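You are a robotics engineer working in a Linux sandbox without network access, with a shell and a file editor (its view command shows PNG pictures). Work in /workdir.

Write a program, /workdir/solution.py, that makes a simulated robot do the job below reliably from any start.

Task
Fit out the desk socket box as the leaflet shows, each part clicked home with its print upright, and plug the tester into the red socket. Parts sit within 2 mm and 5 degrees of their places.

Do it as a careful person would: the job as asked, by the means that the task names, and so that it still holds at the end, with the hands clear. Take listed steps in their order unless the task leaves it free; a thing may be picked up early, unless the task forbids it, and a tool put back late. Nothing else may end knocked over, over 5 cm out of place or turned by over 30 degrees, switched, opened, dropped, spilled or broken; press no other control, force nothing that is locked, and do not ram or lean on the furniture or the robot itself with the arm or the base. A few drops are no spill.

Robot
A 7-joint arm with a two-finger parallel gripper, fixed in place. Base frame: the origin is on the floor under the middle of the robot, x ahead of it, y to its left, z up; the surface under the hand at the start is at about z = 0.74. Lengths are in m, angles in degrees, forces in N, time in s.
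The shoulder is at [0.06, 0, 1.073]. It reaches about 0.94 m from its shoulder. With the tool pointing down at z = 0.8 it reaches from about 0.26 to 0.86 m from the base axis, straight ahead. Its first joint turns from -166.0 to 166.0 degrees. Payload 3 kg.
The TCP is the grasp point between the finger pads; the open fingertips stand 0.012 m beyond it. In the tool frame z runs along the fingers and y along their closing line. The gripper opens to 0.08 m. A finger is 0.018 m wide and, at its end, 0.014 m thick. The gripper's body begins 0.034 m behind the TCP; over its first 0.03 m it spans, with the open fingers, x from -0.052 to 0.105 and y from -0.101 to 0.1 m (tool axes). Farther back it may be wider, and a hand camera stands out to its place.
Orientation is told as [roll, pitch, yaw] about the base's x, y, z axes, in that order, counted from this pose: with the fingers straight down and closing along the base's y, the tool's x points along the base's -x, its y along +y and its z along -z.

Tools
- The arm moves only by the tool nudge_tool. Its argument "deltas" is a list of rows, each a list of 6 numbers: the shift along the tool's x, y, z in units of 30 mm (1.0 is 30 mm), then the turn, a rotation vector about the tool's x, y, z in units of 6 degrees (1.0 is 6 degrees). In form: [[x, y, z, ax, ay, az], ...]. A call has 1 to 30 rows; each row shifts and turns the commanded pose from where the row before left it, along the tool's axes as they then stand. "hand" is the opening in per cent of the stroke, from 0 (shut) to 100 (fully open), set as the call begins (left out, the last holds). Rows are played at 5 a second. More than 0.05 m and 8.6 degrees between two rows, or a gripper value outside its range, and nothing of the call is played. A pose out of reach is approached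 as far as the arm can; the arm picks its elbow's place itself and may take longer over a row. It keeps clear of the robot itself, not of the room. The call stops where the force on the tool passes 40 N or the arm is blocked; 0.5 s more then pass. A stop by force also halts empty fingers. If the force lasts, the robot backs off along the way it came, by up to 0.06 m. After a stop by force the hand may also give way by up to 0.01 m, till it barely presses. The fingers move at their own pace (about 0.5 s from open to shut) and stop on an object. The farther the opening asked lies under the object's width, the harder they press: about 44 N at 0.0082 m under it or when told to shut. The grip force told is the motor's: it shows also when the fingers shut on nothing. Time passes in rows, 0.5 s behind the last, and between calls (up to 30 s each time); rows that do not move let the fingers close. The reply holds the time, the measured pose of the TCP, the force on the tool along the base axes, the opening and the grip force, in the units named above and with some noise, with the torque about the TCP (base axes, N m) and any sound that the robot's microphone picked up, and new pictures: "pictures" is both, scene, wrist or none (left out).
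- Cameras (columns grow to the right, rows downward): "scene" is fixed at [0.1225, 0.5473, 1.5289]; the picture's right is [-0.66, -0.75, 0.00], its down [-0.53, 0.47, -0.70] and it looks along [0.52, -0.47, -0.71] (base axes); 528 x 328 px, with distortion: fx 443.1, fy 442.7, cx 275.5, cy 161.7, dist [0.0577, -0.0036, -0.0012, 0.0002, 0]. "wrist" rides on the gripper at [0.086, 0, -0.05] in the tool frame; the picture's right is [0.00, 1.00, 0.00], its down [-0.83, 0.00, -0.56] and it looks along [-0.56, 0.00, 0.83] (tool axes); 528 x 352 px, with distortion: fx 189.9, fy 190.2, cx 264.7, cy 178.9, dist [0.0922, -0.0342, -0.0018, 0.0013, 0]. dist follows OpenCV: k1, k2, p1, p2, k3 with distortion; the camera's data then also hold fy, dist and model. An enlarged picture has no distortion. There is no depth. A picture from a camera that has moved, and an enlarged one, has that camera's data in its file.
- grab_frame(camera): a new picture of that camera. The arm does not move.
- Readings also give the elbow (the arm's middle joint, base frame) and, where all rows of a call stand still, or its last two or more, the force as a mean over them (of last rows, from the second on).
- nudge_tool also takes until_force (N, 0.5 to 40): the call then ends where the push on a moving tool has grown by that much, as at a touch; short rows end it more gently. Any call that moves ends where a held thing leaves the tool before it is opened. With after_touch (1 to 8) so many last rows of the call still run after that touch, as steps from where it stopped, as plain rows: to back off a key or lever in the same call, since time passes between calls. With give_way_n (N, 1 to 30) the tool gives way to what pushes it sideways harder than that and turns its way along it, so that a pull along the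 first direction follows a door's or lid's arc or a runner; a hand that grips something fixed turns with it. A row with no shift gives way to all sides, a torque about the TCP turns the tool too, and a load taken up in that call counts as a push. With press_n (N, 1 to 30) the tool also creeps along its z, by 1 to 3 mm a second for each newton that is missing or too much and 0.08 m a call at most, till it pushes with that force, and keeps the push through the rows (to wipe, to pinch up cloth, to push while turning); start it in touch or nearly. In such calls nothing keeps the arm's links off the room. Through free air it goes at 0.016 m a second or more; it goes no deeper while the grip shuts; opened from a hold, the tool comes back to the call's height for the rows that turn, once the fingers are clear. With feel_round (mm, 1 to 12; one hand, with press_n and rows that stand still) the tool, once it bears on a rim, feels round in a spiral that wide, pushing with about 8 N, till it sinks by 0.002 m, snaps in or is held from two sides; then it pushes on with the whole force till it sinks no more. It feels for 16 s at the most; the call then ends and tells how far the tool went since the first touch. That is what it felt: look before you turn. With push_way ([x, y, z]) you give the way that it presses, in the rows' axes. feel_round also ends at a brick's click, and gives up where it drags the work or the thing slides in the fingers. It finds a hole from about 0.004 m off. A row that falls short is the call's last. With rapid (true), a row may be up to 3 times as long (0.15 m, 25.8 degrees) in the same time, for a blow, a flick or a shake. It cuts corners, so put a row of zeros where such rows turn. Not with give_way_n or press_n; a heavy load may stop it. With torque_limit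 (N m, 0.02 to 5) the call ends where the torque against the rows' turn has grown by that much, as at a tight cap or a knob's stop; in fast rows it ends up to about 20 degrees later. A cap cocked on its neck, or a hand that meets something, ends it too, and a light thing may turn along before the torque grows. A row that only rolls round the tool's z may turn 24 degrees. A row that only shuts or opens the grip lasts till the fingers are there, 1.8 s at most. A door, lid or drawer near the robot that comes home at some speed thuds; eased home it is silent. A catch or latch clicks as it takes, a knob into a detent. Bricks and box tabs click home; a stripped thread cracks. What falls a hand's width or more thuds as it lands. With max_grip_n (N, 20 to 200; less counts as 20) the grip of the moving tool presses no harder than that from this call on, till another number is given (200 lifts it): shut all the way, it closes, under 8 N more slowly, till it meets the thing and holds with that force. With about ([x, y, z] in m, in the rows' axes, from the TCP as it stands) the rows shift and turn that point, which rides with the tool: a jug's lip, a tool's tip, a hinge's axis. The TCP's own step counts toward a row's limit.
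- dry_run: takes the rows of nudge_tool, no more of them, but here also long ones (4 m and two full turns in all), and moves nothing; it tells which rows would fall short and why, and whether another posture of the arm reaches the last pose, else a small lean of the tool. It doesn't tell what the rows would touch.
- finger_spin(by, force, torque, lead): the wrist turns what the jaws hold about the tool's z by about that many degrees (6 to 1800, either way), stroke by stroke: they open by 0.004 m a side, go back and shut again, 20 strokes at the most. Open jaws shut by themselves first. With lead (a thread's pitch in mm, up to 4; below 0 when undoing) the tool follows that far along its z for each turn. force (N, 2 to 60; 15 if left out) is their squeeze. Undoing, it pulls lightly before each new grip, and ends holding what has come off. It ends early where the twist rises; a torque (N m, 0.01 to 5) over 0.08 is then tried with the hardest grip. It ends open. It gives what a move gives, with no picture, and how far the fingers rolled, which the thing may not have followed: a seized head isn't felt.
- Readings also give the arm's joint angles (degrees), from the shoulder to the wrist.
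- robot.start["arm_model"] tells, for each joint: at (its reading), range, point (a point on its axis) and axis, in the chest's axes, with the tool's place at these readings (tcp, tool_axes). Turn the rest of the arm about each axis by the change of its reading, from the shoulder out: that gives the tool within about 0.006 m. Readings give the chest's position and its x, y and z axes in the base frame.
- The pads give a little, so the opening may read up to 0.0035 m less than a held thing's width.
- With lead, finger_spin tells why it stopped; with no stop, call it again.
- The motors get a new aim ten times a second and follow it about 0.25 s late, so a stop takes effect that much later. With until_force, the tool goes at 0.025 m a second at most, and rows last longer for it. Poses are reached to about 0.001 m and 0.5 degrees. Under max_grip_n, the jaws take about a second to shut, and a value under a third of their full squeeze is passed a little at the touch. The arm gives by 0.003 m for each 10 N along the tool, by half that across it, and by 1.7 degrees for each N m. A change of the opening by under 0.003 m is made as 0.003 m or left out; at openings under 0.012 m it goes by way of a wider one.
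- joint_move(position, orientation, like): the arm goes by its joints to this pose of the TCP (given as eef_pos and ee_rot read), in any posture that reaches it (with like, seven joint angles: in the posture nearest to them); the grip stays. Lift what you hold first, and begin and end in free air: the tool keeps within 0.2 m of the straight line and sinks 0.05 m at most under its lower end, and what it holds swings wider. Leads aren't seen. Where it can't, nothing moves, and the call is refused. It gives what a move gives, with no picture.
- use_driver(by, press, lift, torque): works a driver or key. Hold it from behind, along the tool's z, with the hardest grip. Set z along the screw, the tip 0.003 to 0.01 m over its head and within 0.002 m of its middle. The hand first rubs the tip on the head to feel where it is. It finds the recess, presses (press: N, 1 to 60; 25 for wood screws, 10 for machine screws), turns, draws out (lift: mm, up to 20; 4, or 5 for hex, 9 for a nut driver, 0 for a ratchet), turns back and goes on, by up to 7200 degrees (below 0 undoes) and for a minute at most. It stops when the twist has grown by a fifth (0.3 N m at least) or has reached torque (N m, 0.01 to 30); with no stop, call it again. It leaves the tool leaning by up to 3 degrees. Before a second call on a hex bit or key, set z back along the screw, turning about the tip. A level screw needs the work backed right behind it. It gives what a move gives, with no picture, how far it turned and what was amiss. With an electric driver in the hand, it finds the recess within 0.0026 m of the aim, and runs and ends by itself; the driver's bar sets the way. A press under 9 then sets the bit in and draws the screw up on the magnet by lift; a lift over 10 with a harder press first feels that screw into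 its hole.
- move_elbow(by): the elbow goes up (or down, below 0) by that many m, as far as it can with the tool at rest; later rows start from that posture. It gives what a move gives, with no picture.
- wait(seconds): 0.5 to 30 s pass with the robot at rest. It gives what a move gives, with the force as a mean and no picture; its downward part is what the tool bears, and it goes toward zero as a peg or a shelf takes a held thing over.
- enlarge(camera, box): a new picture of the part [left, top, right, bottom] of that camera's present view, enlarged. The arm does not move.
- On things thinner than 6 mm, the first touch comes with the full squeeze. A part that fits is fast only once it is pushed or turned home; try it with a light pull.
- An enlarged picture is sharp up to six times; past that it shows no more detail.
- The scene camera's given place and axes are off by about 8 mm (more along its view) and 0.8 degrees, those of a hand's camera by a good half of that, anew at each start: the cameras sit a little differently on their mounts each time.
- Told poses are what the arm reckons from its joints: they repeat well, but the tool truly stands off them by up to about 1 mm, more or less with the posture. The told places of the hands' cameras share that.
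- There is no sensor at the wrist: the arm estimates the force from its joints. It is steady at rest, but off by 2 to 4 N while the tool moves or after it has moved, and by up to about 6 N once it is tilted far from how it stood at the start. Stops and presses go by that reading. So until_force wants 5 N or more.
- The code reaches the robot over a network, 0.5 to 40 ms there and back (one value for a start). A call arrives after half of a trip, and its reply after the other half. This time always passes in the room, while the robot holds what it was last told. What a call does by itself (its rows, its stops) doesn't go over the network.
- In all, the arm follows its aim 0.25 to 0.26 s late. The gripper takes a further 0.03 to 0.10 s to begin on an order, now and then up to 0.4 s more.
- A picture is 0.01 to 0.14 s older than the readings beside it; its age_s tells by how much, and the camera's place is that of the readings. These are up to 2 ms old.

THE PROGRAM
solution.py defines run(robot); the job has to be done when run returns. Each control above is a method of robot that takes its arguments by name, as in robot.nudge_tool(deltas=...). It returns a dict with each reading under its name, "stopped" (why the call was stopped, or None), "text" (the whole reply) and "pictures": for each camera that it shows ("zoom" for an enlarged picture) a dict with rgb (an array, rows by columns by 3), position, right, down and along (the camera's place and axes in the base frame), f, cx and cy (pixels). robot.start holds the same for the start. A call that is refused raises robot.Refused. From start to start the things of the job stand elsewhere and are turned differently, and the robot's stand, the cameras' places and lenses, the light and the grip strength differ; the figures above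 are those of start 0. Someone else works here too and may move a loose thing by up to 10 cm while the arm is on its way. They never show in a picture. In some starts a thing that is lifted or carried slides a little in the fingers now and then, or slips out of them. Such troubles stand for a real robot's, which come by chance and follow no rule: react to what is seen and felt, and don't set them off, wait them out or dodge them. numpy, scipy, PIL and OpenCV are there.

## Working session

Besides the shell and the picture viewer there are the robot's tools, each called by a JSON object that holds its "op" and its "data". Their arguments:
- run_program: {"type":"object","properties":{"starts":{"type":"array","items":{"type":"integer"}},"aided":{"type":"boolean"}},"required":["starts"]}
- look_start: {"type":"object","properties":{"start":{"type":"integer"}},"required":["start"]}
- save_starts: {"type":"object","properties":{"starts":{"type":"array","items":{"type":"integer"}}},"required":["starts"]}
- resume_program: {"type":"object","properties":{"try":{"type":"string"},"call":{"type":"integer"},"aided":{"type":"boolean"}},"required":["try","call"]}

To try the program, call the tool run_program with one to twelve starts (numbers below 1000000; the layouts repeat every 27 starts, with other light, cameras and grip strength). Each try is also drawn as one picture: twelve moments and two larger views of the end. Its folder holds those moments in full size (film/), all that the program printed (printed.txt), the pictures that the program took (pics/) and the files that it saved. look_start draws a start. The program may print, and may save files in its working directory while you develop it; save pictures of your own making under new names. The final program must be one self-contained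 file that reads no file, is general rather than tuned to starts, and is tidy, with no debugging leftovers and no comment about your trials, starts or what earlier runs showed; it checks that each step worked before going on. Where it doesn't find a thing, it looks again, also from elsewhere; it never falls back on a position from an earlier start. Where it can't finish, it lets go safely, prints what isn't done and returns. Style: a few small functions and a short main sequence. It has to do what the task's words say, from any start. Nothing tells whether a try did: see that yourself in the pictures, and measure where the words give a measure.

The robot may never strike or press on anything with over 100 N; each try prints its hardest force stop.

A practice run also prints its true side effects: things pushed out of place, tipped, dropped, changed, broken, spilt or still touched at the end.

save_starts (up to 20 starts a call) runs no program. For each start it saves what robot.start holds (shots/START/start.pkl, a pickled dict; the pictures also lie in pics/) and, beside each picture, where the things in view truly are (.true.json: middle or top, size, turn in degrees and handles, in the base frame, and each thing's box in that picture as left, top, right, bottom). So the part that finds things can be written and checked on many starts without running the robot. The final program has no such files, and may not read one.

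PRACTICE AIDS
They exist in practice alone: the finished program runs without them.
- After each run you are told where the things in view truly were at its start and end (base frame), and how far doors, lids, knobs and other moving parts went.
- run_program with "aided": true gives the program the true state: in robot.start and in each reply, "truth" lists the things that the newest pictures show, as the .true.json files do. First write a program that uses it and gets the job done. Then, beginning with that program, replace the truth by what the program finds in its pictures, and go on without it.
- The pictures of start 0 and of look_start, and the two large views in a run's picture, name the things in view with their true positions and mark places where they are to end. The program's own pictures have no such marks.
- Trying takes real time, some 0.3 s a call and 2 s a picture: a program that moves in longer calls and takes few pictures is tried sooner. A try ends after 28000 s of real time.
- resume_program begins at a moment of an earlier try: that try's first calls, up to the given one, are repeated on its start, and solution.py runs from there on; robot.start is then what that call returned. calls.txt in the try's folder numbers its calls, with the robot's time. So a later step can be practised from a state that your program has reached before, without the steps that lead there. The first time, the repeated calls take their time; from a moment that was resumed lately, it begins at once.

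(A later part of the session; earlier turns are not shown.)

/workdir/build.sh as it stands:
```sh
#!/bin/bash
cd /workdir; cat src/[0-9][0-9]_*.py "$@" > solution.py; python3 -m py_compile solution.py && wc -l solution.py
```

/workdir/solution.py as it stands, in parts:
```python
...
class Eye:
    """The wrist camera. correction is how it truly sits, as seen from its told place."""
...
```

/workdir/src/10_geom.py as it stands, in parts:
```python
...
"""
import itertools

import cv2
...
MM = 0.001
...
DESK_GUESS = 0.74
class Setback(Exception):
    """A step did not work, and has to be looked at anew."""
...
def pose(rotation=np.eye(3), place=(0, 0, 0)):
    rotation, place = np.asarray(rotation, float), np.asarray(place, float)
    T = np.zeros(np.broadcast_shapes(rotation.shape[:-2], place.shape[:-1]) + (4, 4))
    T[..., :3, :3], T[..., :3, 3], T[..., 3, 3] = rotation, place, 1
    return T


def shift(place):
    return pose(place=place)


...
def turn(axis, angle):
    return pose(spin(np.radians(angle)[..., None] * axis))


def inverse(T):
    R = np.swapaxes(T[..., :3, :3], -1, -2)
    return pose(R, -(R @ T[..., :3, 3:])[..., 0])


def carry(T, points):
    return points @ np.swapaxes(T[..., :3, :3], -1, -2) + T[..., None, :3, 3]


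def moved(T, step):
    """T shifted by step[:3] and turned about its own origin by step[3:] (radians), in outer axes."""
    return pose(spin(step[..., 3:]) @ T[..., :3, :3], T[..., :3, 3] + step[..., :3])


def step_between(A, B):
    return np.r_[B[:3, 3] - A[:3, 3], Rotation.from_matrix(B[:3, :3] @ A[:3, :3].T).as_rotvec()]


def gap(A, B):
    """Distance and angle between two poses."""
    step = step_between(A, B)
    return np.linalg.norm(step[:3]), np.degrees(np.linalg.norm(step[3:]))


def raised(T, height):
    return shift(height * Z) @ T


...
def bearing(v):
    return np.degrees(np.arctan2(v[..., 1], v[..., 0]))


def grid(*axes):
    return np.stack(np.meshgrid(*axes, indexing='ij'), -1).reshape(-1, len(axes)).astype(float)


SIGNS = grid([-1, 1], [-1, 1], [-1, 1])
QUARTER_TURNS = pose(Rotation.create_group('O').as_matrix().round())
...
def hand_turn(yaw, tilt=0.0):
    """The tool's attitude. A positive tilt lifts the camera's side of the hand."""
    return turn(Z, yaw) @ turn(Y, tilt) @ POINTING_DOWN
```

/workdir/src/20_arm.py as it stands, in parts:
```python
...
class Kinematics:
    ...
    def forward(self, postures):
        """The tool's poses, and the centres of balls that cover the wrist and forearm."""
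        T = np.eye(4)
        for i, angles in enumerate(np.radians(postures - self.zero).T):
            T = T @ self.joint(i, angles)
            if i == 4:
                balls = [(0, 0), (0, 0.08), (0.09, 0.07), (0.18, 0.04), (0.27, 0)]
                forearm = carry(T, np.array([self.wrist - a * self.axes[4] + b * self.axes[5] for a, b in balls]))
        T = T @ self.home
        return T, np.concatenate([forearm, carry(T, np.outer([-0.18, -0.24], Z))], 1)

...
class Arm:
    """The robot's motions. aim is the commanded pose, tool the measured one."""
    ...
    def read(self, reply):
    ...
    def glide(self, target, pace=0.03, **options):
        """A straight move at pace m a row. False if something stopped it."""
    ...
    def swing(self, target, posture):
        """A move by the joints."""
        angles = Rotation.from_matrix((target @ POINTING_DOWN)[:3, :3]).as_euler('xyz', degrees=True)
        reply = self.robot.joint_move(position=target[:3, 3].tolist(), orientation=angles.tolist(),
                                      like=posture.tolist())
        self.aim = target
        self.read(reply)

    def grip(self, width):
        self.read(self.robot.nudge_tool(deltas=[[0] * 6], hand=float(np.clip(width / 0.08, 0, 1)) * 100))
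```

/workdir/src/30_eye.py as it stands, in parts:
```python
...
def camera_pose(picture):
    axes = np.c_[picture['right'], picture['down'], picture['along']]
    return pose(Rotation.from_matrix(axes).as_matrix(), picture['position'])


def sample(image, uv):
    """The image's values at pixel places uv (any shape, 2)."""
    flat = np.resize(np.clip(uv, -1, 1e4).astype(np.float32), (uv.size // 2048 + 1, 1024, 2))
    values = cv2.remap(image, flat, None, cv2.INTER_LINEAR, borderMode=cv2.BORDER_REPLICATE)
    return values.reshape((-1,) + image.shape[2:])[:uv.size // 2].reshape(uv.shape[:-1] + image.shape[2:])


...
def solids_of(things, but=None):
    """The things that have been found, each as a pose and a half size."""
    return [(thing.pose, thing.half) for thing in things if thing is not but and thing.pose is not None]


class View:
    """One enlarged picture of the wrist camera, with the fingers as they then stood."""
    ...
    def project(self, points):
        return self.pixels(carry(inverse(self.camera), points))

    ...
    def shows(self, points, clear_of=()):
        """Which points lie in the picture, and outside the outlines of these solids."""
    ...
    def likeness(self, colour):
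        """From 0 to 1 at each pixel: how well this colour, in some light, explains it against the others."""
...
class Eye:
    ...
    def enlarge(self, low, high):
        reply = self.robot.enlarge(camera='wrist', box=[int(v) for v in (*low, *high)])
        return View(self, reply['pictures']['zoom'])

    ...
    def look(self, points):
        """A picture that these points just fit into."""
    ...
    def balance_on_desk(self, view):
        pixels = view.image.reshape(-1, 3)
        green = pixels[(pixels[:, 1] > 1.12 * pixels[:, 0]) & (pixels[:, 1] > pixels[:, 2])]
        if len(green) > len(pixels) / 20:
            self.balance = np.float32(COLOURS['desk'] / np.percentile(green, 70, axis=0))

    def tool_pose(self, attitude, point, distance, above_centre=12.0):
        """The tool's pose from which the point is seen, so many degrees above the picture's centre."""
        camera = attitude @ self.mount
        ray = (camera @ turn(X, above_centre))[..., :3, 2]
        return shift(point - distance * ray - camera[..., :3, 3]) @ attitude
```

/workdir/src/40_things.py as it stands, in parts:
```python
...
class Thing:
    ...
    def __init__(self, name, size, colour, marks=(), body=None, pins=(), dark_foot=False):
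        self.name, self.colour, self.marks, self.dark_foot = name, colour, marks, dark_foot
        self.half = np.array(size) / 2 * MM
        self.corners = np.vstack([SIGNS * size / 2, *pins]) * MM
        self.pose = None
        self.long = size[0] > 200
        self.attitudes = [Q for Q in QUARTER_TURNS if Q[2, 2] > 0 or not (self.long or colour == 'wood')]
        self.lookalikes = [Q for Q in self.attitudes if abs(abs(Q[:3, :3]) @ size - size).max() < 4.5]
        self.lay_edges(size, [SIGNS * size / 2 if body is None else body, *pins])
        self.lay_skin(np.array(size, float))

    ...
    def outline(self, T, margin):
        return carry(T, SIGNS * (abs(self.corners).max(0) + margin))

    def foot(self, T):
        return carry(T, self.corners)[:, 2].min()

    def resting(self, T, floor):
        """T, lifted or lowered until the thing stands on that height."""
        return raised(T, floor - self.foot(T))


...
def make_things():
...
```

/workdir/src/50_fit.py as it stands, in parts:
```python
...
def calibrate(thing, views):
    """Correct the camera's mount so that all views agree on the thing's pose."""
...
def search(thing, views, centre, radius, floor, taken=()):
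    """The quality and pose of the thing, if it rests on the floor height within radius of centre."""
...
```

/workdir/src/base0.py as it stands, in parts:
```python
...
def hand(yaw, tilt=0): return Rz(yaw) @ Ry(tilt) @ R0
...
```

View /workdir/tmp/m.png

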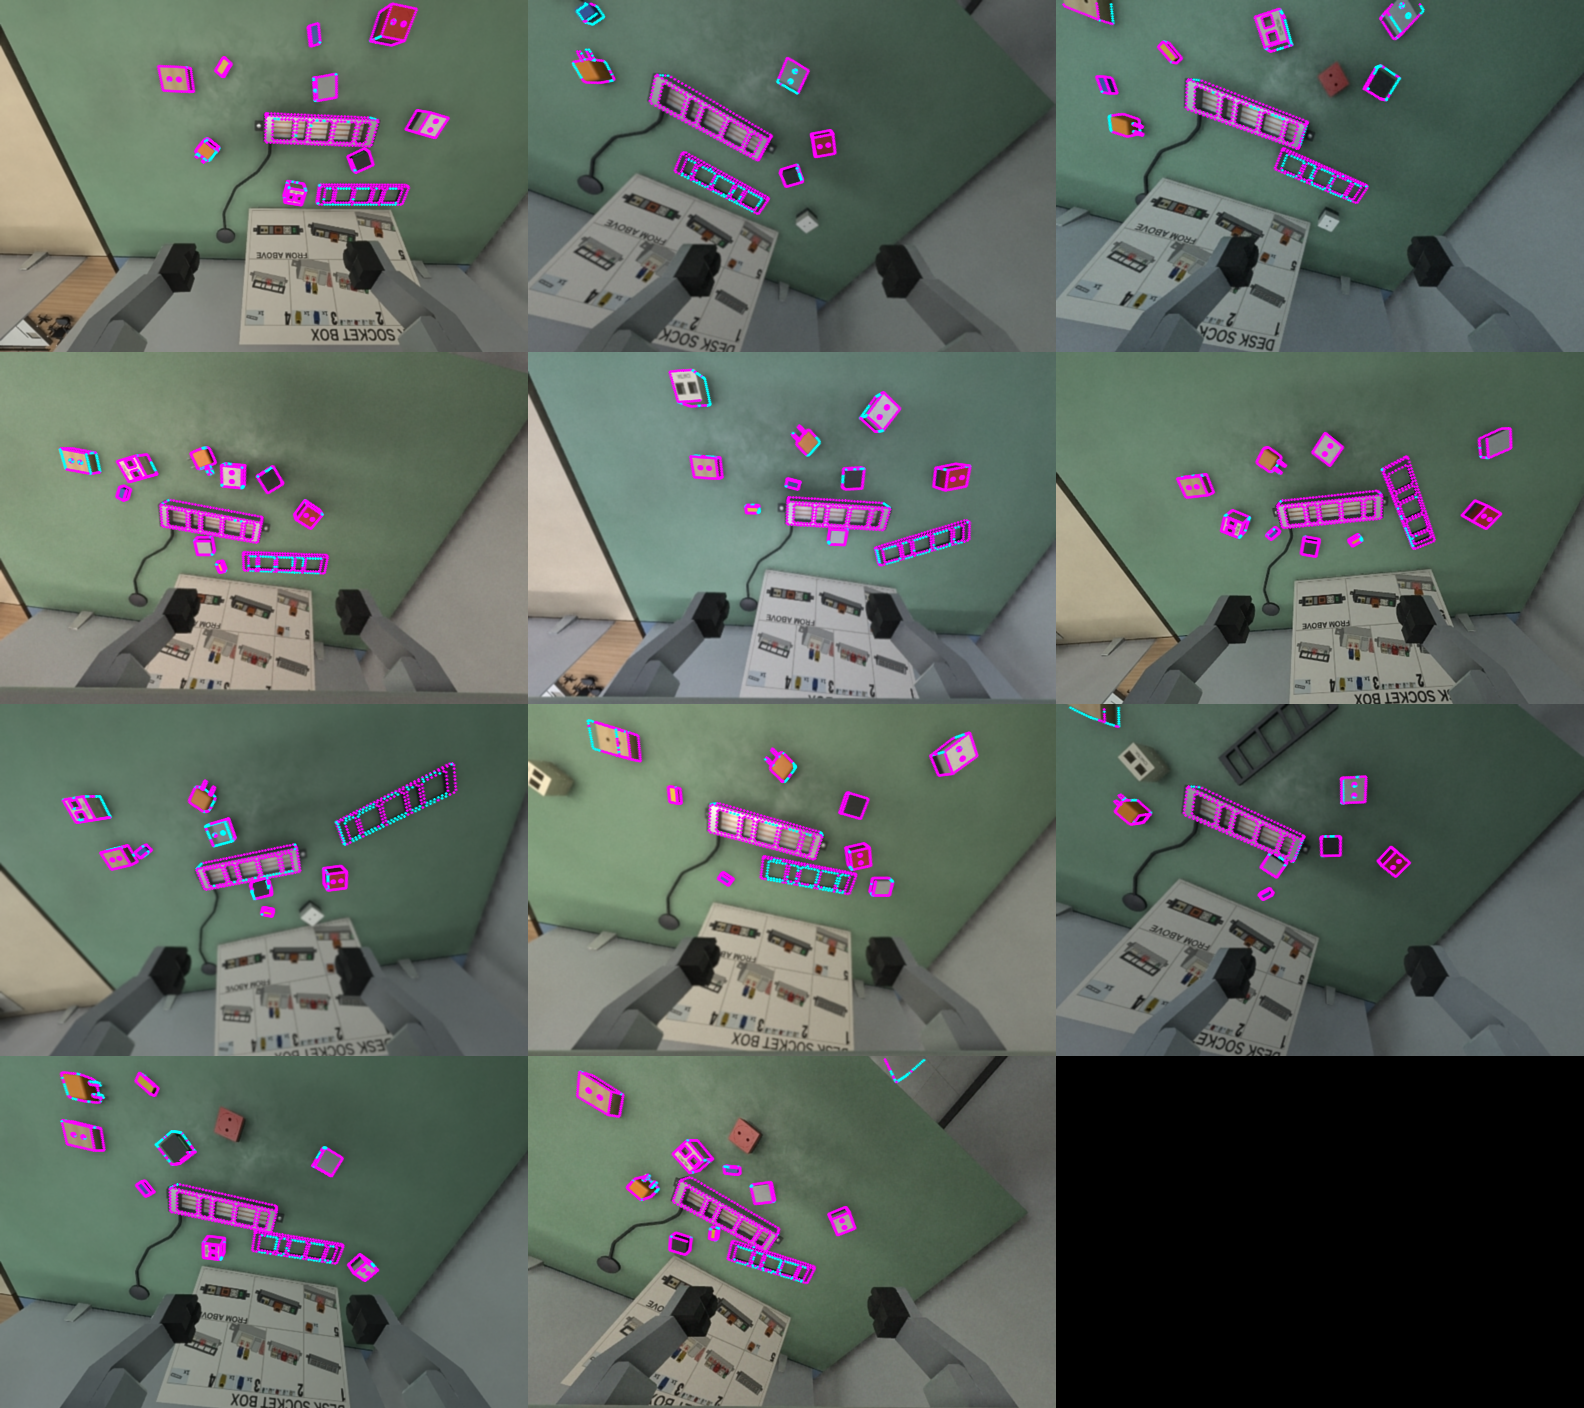

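```bash
cd /workdir && cat > src/60_desk.py <<'E'
# ---------------------------------------------------------------- room on the desk

def body_points():
    """Points on the underside of the gripper's body, its side box and its camera, in the tool's frame."""
    pieces = [([(-22, -34), (0, -34), (22, -34), *grid([-32, 32], [-50, -72, -95])], np.linspace(-103, 103, 17)),
              ([(-40, -43), (-52, -43), (-52, -61), (-52, -80)], (-17, 0, 17)),
              ([(97, -49), (107, -66), (78, -62), (88, -80), (55, -76)], (-22, 0, 22))]
    return np.array([(x, y, z) for section, across in pieces for x, z in section for y in across]) * MM


def finger_points(width):
    x, y, z, side = grid([-1, 0, 1], [0, 0.5, 1], [12, 5, -2, -9, -17, -25, -34], [-1, 1]).T
    root = np.clip((4 - z) / 38, 0, 1)
    return np.c_[x * (9 + 3 * root), side * (y * (14 + 12 * root) + width / 2 / MM), z] * MM


BODY = body_points()
ARM_RADIUS = 0.06


class Desk:
    """The desk's height, the things on it, and a map of where it is bare (above 0) or cluttered (below)."""
    CELL, CELLS = 3 * MM, 400

    def __init__(self, things):
        self.things, self.height = things, DESK_GUESS
        self.corner, self.bare = np.zeros(2), np.zeros((self.CELLS, self.CELLS), np.float32)

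    def settle_on(self, box):
        self.height = box.foot(box.pose)
        self.corner = box.pose[:2, 3] - self.CELL * self.CELLS / 2

    def note(self, view):
        ticks = np.arange(self.CELLS) * self.CELL
        points = np.c_[grid(ticks, ticks) + self.corner, np.full(self.bare.size, self.height + 2 * MM)]
        shown = view.shows(points, view.fingers + [(T, half + 4 * MM) for T, half in solids_of(self.things)])
        green = sample(view.likeness('desk'), view.project(points[shown]))
        self.bare.ravel()[shown] = self.bare.ravel()[shown] / 2 + np.minimum(2 * green, 1) - 0.5

    def bareness(self, points):
        return sample(self.bare, (points[..., 1::-1] - self.corner[::-1]) / self.CELL)

    def obstacles(self, but):
        """The solids to keep clear of. The leaflet counts with the space behind it."""
        solids = []
        for thing in self.things:
            if thing is not but and thing.pose is not None:
                low, high = thing.corners.min(0), thing.corners.max(0)
                if thing.name == 'leaflet':
                    low, high = low - [0.01, 0, 0.15], high + [0.01, 0.01, 0.003]
                if thing.name == 'box':
                    low, high = low - 4 * MM * X, high + 4 * MM * X
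                solids.append((thing.pose @ shift((low + high) / 2), (high - low) / 2))
        return solids

    def distances(self, points, but=None):
        """From each point to the desk's top and to each obstacle near by, along a new first axis."""
        result, flat = [points[..., 2] - self.height], points.reshape(-1, 3)
        middle, spread = flat.mean(0), np.linalg.norm(np.ptp(flat, axis=0)) / 2 + 0.1
        for T, half in self.obstacles(but):
            if np.linalg.norm(T[:3, 3] - middle) < spread + np.linalg.norm(half):
                beyond = np.maximum(abs((points - T[:3, 3]) @ T[:3, :3]) - half, 0)
                result.append(np.sqrt((beyond ** 2).sum(-1)))
        return np.array(result)

    def crowding(self, tools, width, thing):
        """For each tool pose, a cost that grows as the hand nears anything but the thing it is for."""
        fingers = carry(tools, finger_points(width))
        room = np.minimum(self.distances(fingers, thing).min(-1, keepdims=True).reshape(-1, len(tools)), 1)
        body = self.distances(carry(tools, BODY), thing).min(-1) - 3 * MM
        cost = np.exp(-room / (3 * MM)).sum(0) + 2 * np.exp(-body / (8 * MM)).sum(0)
        on_clutter = ((self.bareness(fingers) < -0.2) & (fingers[..., 2] < self.height + 9 * MM)).any(1)
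        blocked = (room[0] < 1.5 * MM) | (room[1:] < 1.2 * MM).any(0) | (body < 3 * MM).any(0)
        return np.where(blocked, np.inf, cost + 4 * on_clutter)


E
cat > src/70_plan.py <<'E'
# ---------------------------------------------------------------- planning a move of one part

PAD = grid(np.linspace(-7.5, 7.5, 5), [0], np.linspace(-6.5, 10.5, 6)) * MM
TILTS = (0, 10, -10, 20, -20, 30, -30, 40, -40, 45, 50)
Plan = collections.namedtuple('Plan', 'cost grip span opening goal')


def levelled(T):
    """The four quarter turns that bring a frame's z nearest to upright."""
    return QUARTER_TURNS[np.argsort(-(T @ QUARTER_TURNS)[:, 2, 2], kind='stable')[:4]]


def tilt_of(tool):
    return np.degrees(np.arctan2(tool[..., 2, 0], -tool[..., 2, 2]))


def grasps(thing, T):
    """For each attitude of the hand to a thing at T: tool poses in the thing's frame, their costs, the span."""
    for Q, (middle, half) in itertools.product(levelled(T), thing.handles):
        half = half @ abs(Q[:3, :3])
        if half[1] > 0.031:
            continue
        along = np.linspace(-1, 1, 7) * min(half[0] * 0.75, 15 * MM)
        places = grid(along, [0], half[2] + np.arange(-12, 8, 1.5) * MM)
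        for tilt in TILTS:
            grips = shift(places) @ hand_turn(0, tilt)
            overlap = (np.clip((half - abs(carry(grips, PAD))) / (3 * MM) + 0.5, 0, 1)).prod(2).mean(1)
            roomy = (abs(carry(grips, BODY)) > half + 5 * MM).any(2).all(1) & (overlap > 0.15)
            costs = 2.5 * (1 - np.minimum(overlap / 0.8, 1)) ** 2 + (places[:, 0] / 0.025) ** 2 + (tilt / 60) ** 2
            if roomy.any():
                yield shift(middle) @ Q @ grips[roomy], costs[roomy] + 3 * abs(Q[2, 1]), 2 * half[1]


class Planner:
    """Chooses how to take a part, and where to put it next."""

    def __init__(self, kinematics, desk):
        self.kinematics, self.desk = kinematics, desk

    def strain(self, tool, thing):
        """The cost of the arm's posture at this tool pose and above it."""
        posture, low = self.kinematics.solve(tool)
        if posture is None:
            return np.inf
        above, high = self.kinematics.solve(raised(tool, 0.09), posture)
        room = self.desk.distances(self.kinematics.forward(posture[None])[1][0], thing).min() - ARM_RADIUS
        if above is None or abs(above - posture).max() > 50 or room < 0.015:
            return np.inf
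        return (low + high) / 4 + np.exp(-room / 0.02)

    def picks(self, thing, T):
        """The ways to take the thing at T, cheapest first."""
        found = []
        for grips, costs, span in grasps(thing, T):
            for margin, extra in ((0.018, 0), (0.008, 0.5)):
                total = costs + extra + self.desk.crowding(T @ grips, span + margin, thing)
                if total.min() < 4:
                    break
            if np.isfinite(total.min()):
                total += self.strain(T @ grips[total.argmin()], thing)
                found.append(Plan(total, grips, span, span + margin, None))
        return sorted((pick for pick in found if np.isfinite(pick.cost.min())), key=lambda pick: pick.cost.min())

    def best(self, thing, picks, goals, tilts=(-50, 50)):
        """The cheapest plan that takes the thing to one of the goals, given as (cost, pose), or None."""
        best = Plan(np.inf, None, 0, 0, None)
        pairs = [(pick.cost.min() + cost, pick, cost, goal) for pick in picks for cost, goal in goals]
        for least, pick, cost, goal in sorted(pairs, key=lambda pair: pair[0]):
            if least >= best.cost:
                break
            tools = goal @ pick.grip
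            if tilts[0] <= tilt_of(tools[0]) <= tilts[1] and abs(tools[0, 2, 1]) < 0.5:
                total = pick.cost + cost + self.desk.crowding(tools, pick.span + 0.008, thing)
                k = total.argmin()
                if total[k] < best.cost:
                    plan = pick._replace(cost=total[k] + self.strain(tools[k], thing), grip=pick.grip[k], goal=goal)
                    best = plan if plan.cost < best.cost else best
        return best if best.goal is not None else None

    def stands(self, thing, T, block):
        """Poses on the block in which the thing is a quarter turn nearer to upright."""
        top = block.pose @ shift(block.half[2] * Z)
        if T[2, 2] < -0.7:
            return [(0, thing.resting(top @ turn(Z, yaw) @ turn(axis, 90), top[2, 3]))
                    for yaw in range(0, 360, 30) for axis in (X, Y)]
        yaws = (0, 180) if thing.name == 'tester' else range(0, 360, 30)
        return [(0, top @ turn(Z, yaw) @ shift(thing.half[2] * Z)) for yaw in yaws]

    def spots(self, thing, T):
        """Poses on bare desk, in easy reach, in which the thing rests on the same side as at T."""
        side, goals = inverse(levelled(T)[0]), []
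        radii, angles = grid(np.arange(0.42, 0.71, 0.04), np.arange(-60, 105, 4)).T
        places = self.kinematics.shoulder * [1, 1, 0] + radii[:, None] * turn(Z, angles)[:, :3, 0]
        half = abs(side[:3, :3]) @ thing.half
        patch = grid(*(np.linspace(-h - 0.025, h + 0.025, int(h / 0.004) + 9) for h in half[:2]), [0])
        for yaw in range(0, 360, 30):
            flat = shift(places + self.desk.height * Z) @ turn(Z, yaw)
            fits = (self.desk.bareness(carry(flat, patch)) > 0.2).all(1)
            if fits.any():
                room = self.desk.distances(carry(flat[fits], patch[::3]), thing)[1:].min((0, 2), initial=1)
                costs = 4 * np.exp(-room / 0.03) + 2 * np.linalg.norm(places[fits, :2] - T[:2, 3], axis=1)
                costs += ((radii[fits] - 0.58) / 0.1) ** 2
                goals += [(costs[k], thing.resting(flat[fits][k] @ side, self.desk.height))
                          for k in np.argsort(costs)[:3] if room[k] > 0]
        return goals

    def onward(self, thing, T, picks, homes, block):
        """A plan that fits the thing if it stands upright at T, or else turns it up on the block."""
        if T[2, 2] > 0.7:
            return self.best(thing, picks, homes, (-11, 21))
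        return self.best(thing, picks, self.stands(thing, T, block))

    def next_move(self, thing, homes, block):
        """The plan for the thing as it lies. Where it lies badly, it is first moved to a better spot."""
        picks = self.picks(thing, thing.pose)
        direct = self.onward(thing, thing.pose, picks, homes, block)
        if direct and direct.cost < 6:
            return direct
        spots = self.spots(thing, thing.pose)
        for _ in range(12):
            aside = self.best(thing, picks[:4], spots)
            if not aside:
                break
            then = self.onward(thing, aside.goal, self.picks(thing, aside.goal), homes, block)
            if then and then.cost < min(6.5, direct.cost - 1.5 if direct else np.inf):
                return aside
            spots = [spot for spot in spots if gap(spot[1], aside.goal)[1] > 1]
        if not direct:
            raise Setback(f'there is no way to take the {thing.name}')
        return direct


E
python3 - <<'E'
s=open('/workdir/src/10_geom.py').read()
s=s.replace("import itertools\n","import collections\nimport itertools\n")
open('/workdir/src/10_geom.py','w').write(s)
s=open('/workdir/src/40_things.py').read()
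s=s.replace("        self.long = size[0] > 200\n","""        self.long = size[0] > 200
        self.handles = [(np.zeros(3), self.half)] + self.long * [(np.zeros(3), np.array([30.1, 4, size[2] / 2]) * MM)]
""")
open('/workdir/src/40_things.py','w').write(s)
s=open('/workdir/src/20_arm.py').read()
s=s.replace("np.outer([-0.18, -0.24], Z)","np.outer([-0.135, -0.18, -0.24], Z)")
s=s.replace('''        reply = self.robot.joint_move(position=target[:3, 3].tolist(), orientation=angles.tolist(),
                                      like=posture.tolist())
        self.aim = target
        self.read(reply)
''','''        try:
            reply = self.robot.joint_move(position=target[:3, 3].tolist(), orientation=angles.tolist(),
                                          like=posture.tolist())
        except self.robot.Refused as refusal:
            raise Setback(f'the arm finds no way: {refusal}') from None
        self.aim = target
        self.read(reply)
        return not self.stopped
''').replace('"""A move by the joints."""','"""A move by the joints. False if something stopped it."""')
open('/workdir/src/20_arm.py','w').write(s)
E
cat > src/80_cell.py <<'E'
# ---------------------------------------------------------------- getting about and looking

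class Cell:
    """The robot at its desk."""

    def __init__(self, robot):
        self.things = make_things()
        self.arm = Arm(robot)
        self.eye = Eye(robot, self.arm, self.things.values())
        self.desk = Desk(self.things.values())
        self.kinematics = self.arm.kinematics
        self.planner = Planner(self.kinematics, self.desk)
        self.held, self.grip = None, None
        self.fitted = []
        scene = camera_pose(robot.start['pictures']['scene'])
        self.work_bearing = bearing(scene[:3, 3] - scene[:3, 2] * (scene[2, 3] - DESK_GUESS) / scene[2, 2]
                                    - self.kinematics.shoulder)

    def hand_points(self):
        load = [carry(inverse(self.grip), self.held.corners)] if self.held else []
        return np.vstack([BODY, finger_points(self.arm.width), *load])

    def room(self, postures):
        """The least distance of the arm, the hand and its load from anything, at each posture."""
        tools, balls = self.kinematics.forward(postures)
        return np.minimum(self.desk.distances(carry(tools, self.hand_points()), self.held).min((0, 2)),
                          self.desk.distances(balls, self.held).min((0, 2)) - ARM_RADIUS)

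    def aloft(self, tool, height):
        return raised(tool, max(0, self.desk.height + height - carry(tool, self.hand_points())[:, 2].min()))

    def drawn_in(self, tool):
        angle = bearing(tool[:3, 3] - self.kinematics.shoulder)
        place = self.kinematics.shoulder * [1, 1, 0] + 0.5 * turn(Z, angle)[:3, 0] + (self.desk.height + 0.25) * Z
        return shift(place) @ hand_turn(bearing(tool[:3, 1]) - 90)


def swing_is_clear(cell, start, end):
    postures = np.linspace(start, end, 24)
    path = cell.kinematics.forward(postures)[0][:, :3, 3]
    stray = np.linalg.norm(path - np.linspace(path[0], path[-1], 24), axis=1).max()
    room = cell.room(postures)
    return stray < 0.19 and path[:, 2].min() > min(path[[0, -1], 2]) - 0.04 and room.min() > min(0.022, *room[[0, -1]] - MM)


def route(cell, target):
    """Poses and postures that lead from above the hand to above the target, clear of everything."""
    here, solve = cell.arm.aim, cell.kinematics.solve
    final = solve(target)[0]
    for detour, height in itertools.product((0, 1, 2), (0.085, 0.12, 0.17)):
        start, end = cell.aloft(here, height), cell.aloft(target, height)
        between = [[], [cell.drawn_in(moved(start, step_between(start, end) / 2))],
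                   [cell.drawn_in(start), cell.drawn_in(end)]][detour]
        postures = [solve(start, cell.arm.posture)[0], *(solve(T)[0] for T in between), solve(end, final)[0]]
        if not detour and postures[0] is None:
            start, postures[0] = here, cell.arm.posture
        if all(q is not None for q in postures) and all(swing_is_clear(cell, *pair) for pair in zip(postures, postures[1:])):
            return [start, *between, end], postures
    raise Setback('there is no clear way for the arm')


def travel(cell, target):
    """Up, across and down to the target."""
    arm, (poses, postures) = cell.arm, route(cell, target)
    moves = [lambda: gap(arm.aim, poses[0])[0] < MM or arm.glide(poses[0]),
             *(lambda T=T, q=q: arm.swing(T, q) for T, q in zip(poses[1:], postures[1:])),
             lambda: gap(arm.aim, target)[0] < MM or arm.glide(target)]
    if not all(move() for move in moves):
        raise Setback(f'the arm was stopped: {arm.stopped}')


def go_to_any(cell, tools, costs):
    """Travel to the tool pose that costs least, counting the arm's strain and its way."""
    choices = []
    for tool, cost in zip(tools, costs):
        posture, strain = cell.kinematics.solve(tool)
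        if posture is not None and cell.room(posture[None])[0] > 0.03:
            choices.append((cost + strain / 2 + abs(posture - cell.arm.posture).max() / 250, tool))
    for _, tool in sorted(choices, key=lambda choice: choice[0])[:3]:
        try:
            return travel(cell, tool)
        except Setback:
            continue
    raise Setback('no viewpoint is in reach')


def overview(cell, point, distance=0.52):
    """A picture of the desk round a point, from high up."""
    angle = bearing(point - cell.kinematics.shoulder)
    yaws, tilts = grid([0, -20, 20], [17, 8, 26, -2]).T
    go_to_any(cell, cell.eye.tool_pose(hand_turn(angle + yaws, tilts), point, distance), abs(yaws) / 20 + abs(tilts - 17) / 9)
    return cell.eye.enlarge(cell.eye.size * [0.13, 0], cell.eye.size * [0.87, 0.74])


def find_box(cell):
    box = cell.things['box']
    for turned in (-7, -40, 25, -70):
        point = cell.kinematics.shoulder * [1, 1, 0] + 0.62 * turn(Z, cell.work_bearing + turned)[:3, 0] + DESK_GUESS * Z
        try:
            view = overview(cell, point)
        except Setback:
            continue
        cell.eye.balance_on_desk(view)
        _, rough = search(box, [view], point, 0.35, DESK_GUESS)
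        if rough is not None:
            score, T = search(box, [cell.eye.look(box.outline(rough, 0.04))], rough[:3, 3], 0.02, DESK_GUESS)
            if score > 0.6:
                box.pose = T
                return
    raise Setback('the box is not to be seen')


def measure_box(cell):
    """Look at the box from several sides, to learn its pose and how the camera sits on the hand."""
    box, views = cell.things['box'], []
    ahead = bearing(box.pose[:3, 3] - cell.kinematics.shoulder)
    for yaw, tilt, distance in ((0, 30, 0.24), (-85, 5, 0.22), (0, -5, 0.22), (85, 5, 0.22)):
        yaws, tilts = grid([0, -15, 15], [0, 10, -10]).T
        tools = cell.eye.tool_pose(hand_turn(ahead + yaw + yaws, tilt + tilts), box.pose[:3, 3] + 0.02 * Z, distance)
        go_to_any(cell, tools, (abs(yaws) + abs(tilts)) / 10)
        views.append(cell.eye.look(box.outline(box.pose, 0.01)))
        calibrate(box, views)
    calibrate(box, views)
    cell.desk.settle_on(box)


E
cat > src/exp.py <<'E'
import pickle, sys, time
LOG = []
def _enlarge(self, low, high):
    reply = self.robot.enlarge(camera='wrist', box=[int(v) for v in (*low, *high)])
    LOG.append(dict(tag=sys._getframe(1).f_code.co_name + '/' + sys._getframe(2).f_code.co_name, pic=reply['pictures']['zoom'], tool=self.arm.tool, w=self.arm.width, truth=reply.get('truth'), corr=self.correction.copy()))
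    return View(self, reply['pictures']['zoom'])
Eye.enlarge = _enlarge
def run(robot):
    np.set_printoptions(precision=4, suppress=True)
    cell = Cell(robot)
    try:
        find_box(cell); measure_box(cell)
        box = cell.things['box']
        print(box.pose[:3,3], bearing(box.pose[:3,0]), step_between(np.eye(4), cell.eye.correction)*1000)
        for x in (-0.2, 0.0, 0.22):
            overview(cell, carry(box.pose, np.array([[x, -0.045, -0.02]]))[0])
        truth = LOG[-2]['truth']
        for t in truth:
            if 'leaf' in t['name']: continue
            c = np.array(t['centre']); c[1] += 0
            yaws, tilts = grid(np.arange(0, 360, 45), [-10, 5, 20]).T
            rng = np.random.default_rng(int(c[0]*1000))
            try: go_to_any(cell, cell.eye.tool_pose(hand_turn(yaws, tilts), c, 0.22), rng.random(len(yaws)) + (c[0]**2+c[1]**2 > 0.75**2) * 5 * (abs((yaws - bearing(c) + 180) % 360 - 180) > 50))
            except Setback as e: print(t['name'], e); continue
            cell.eye.look(c + SIGNS * (max(t['size']) / 2 + 0.012)); LOG[-1]['tag'] = t['name']
        r = robot.enlarge(camera='scene', box=[0,0,528,328]); 
    finally:
        pickle.dump(LOG, open('log.pkl', 'wb'))
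E
./build.sh src/exp.py
```

```text
1100 solution.py
```

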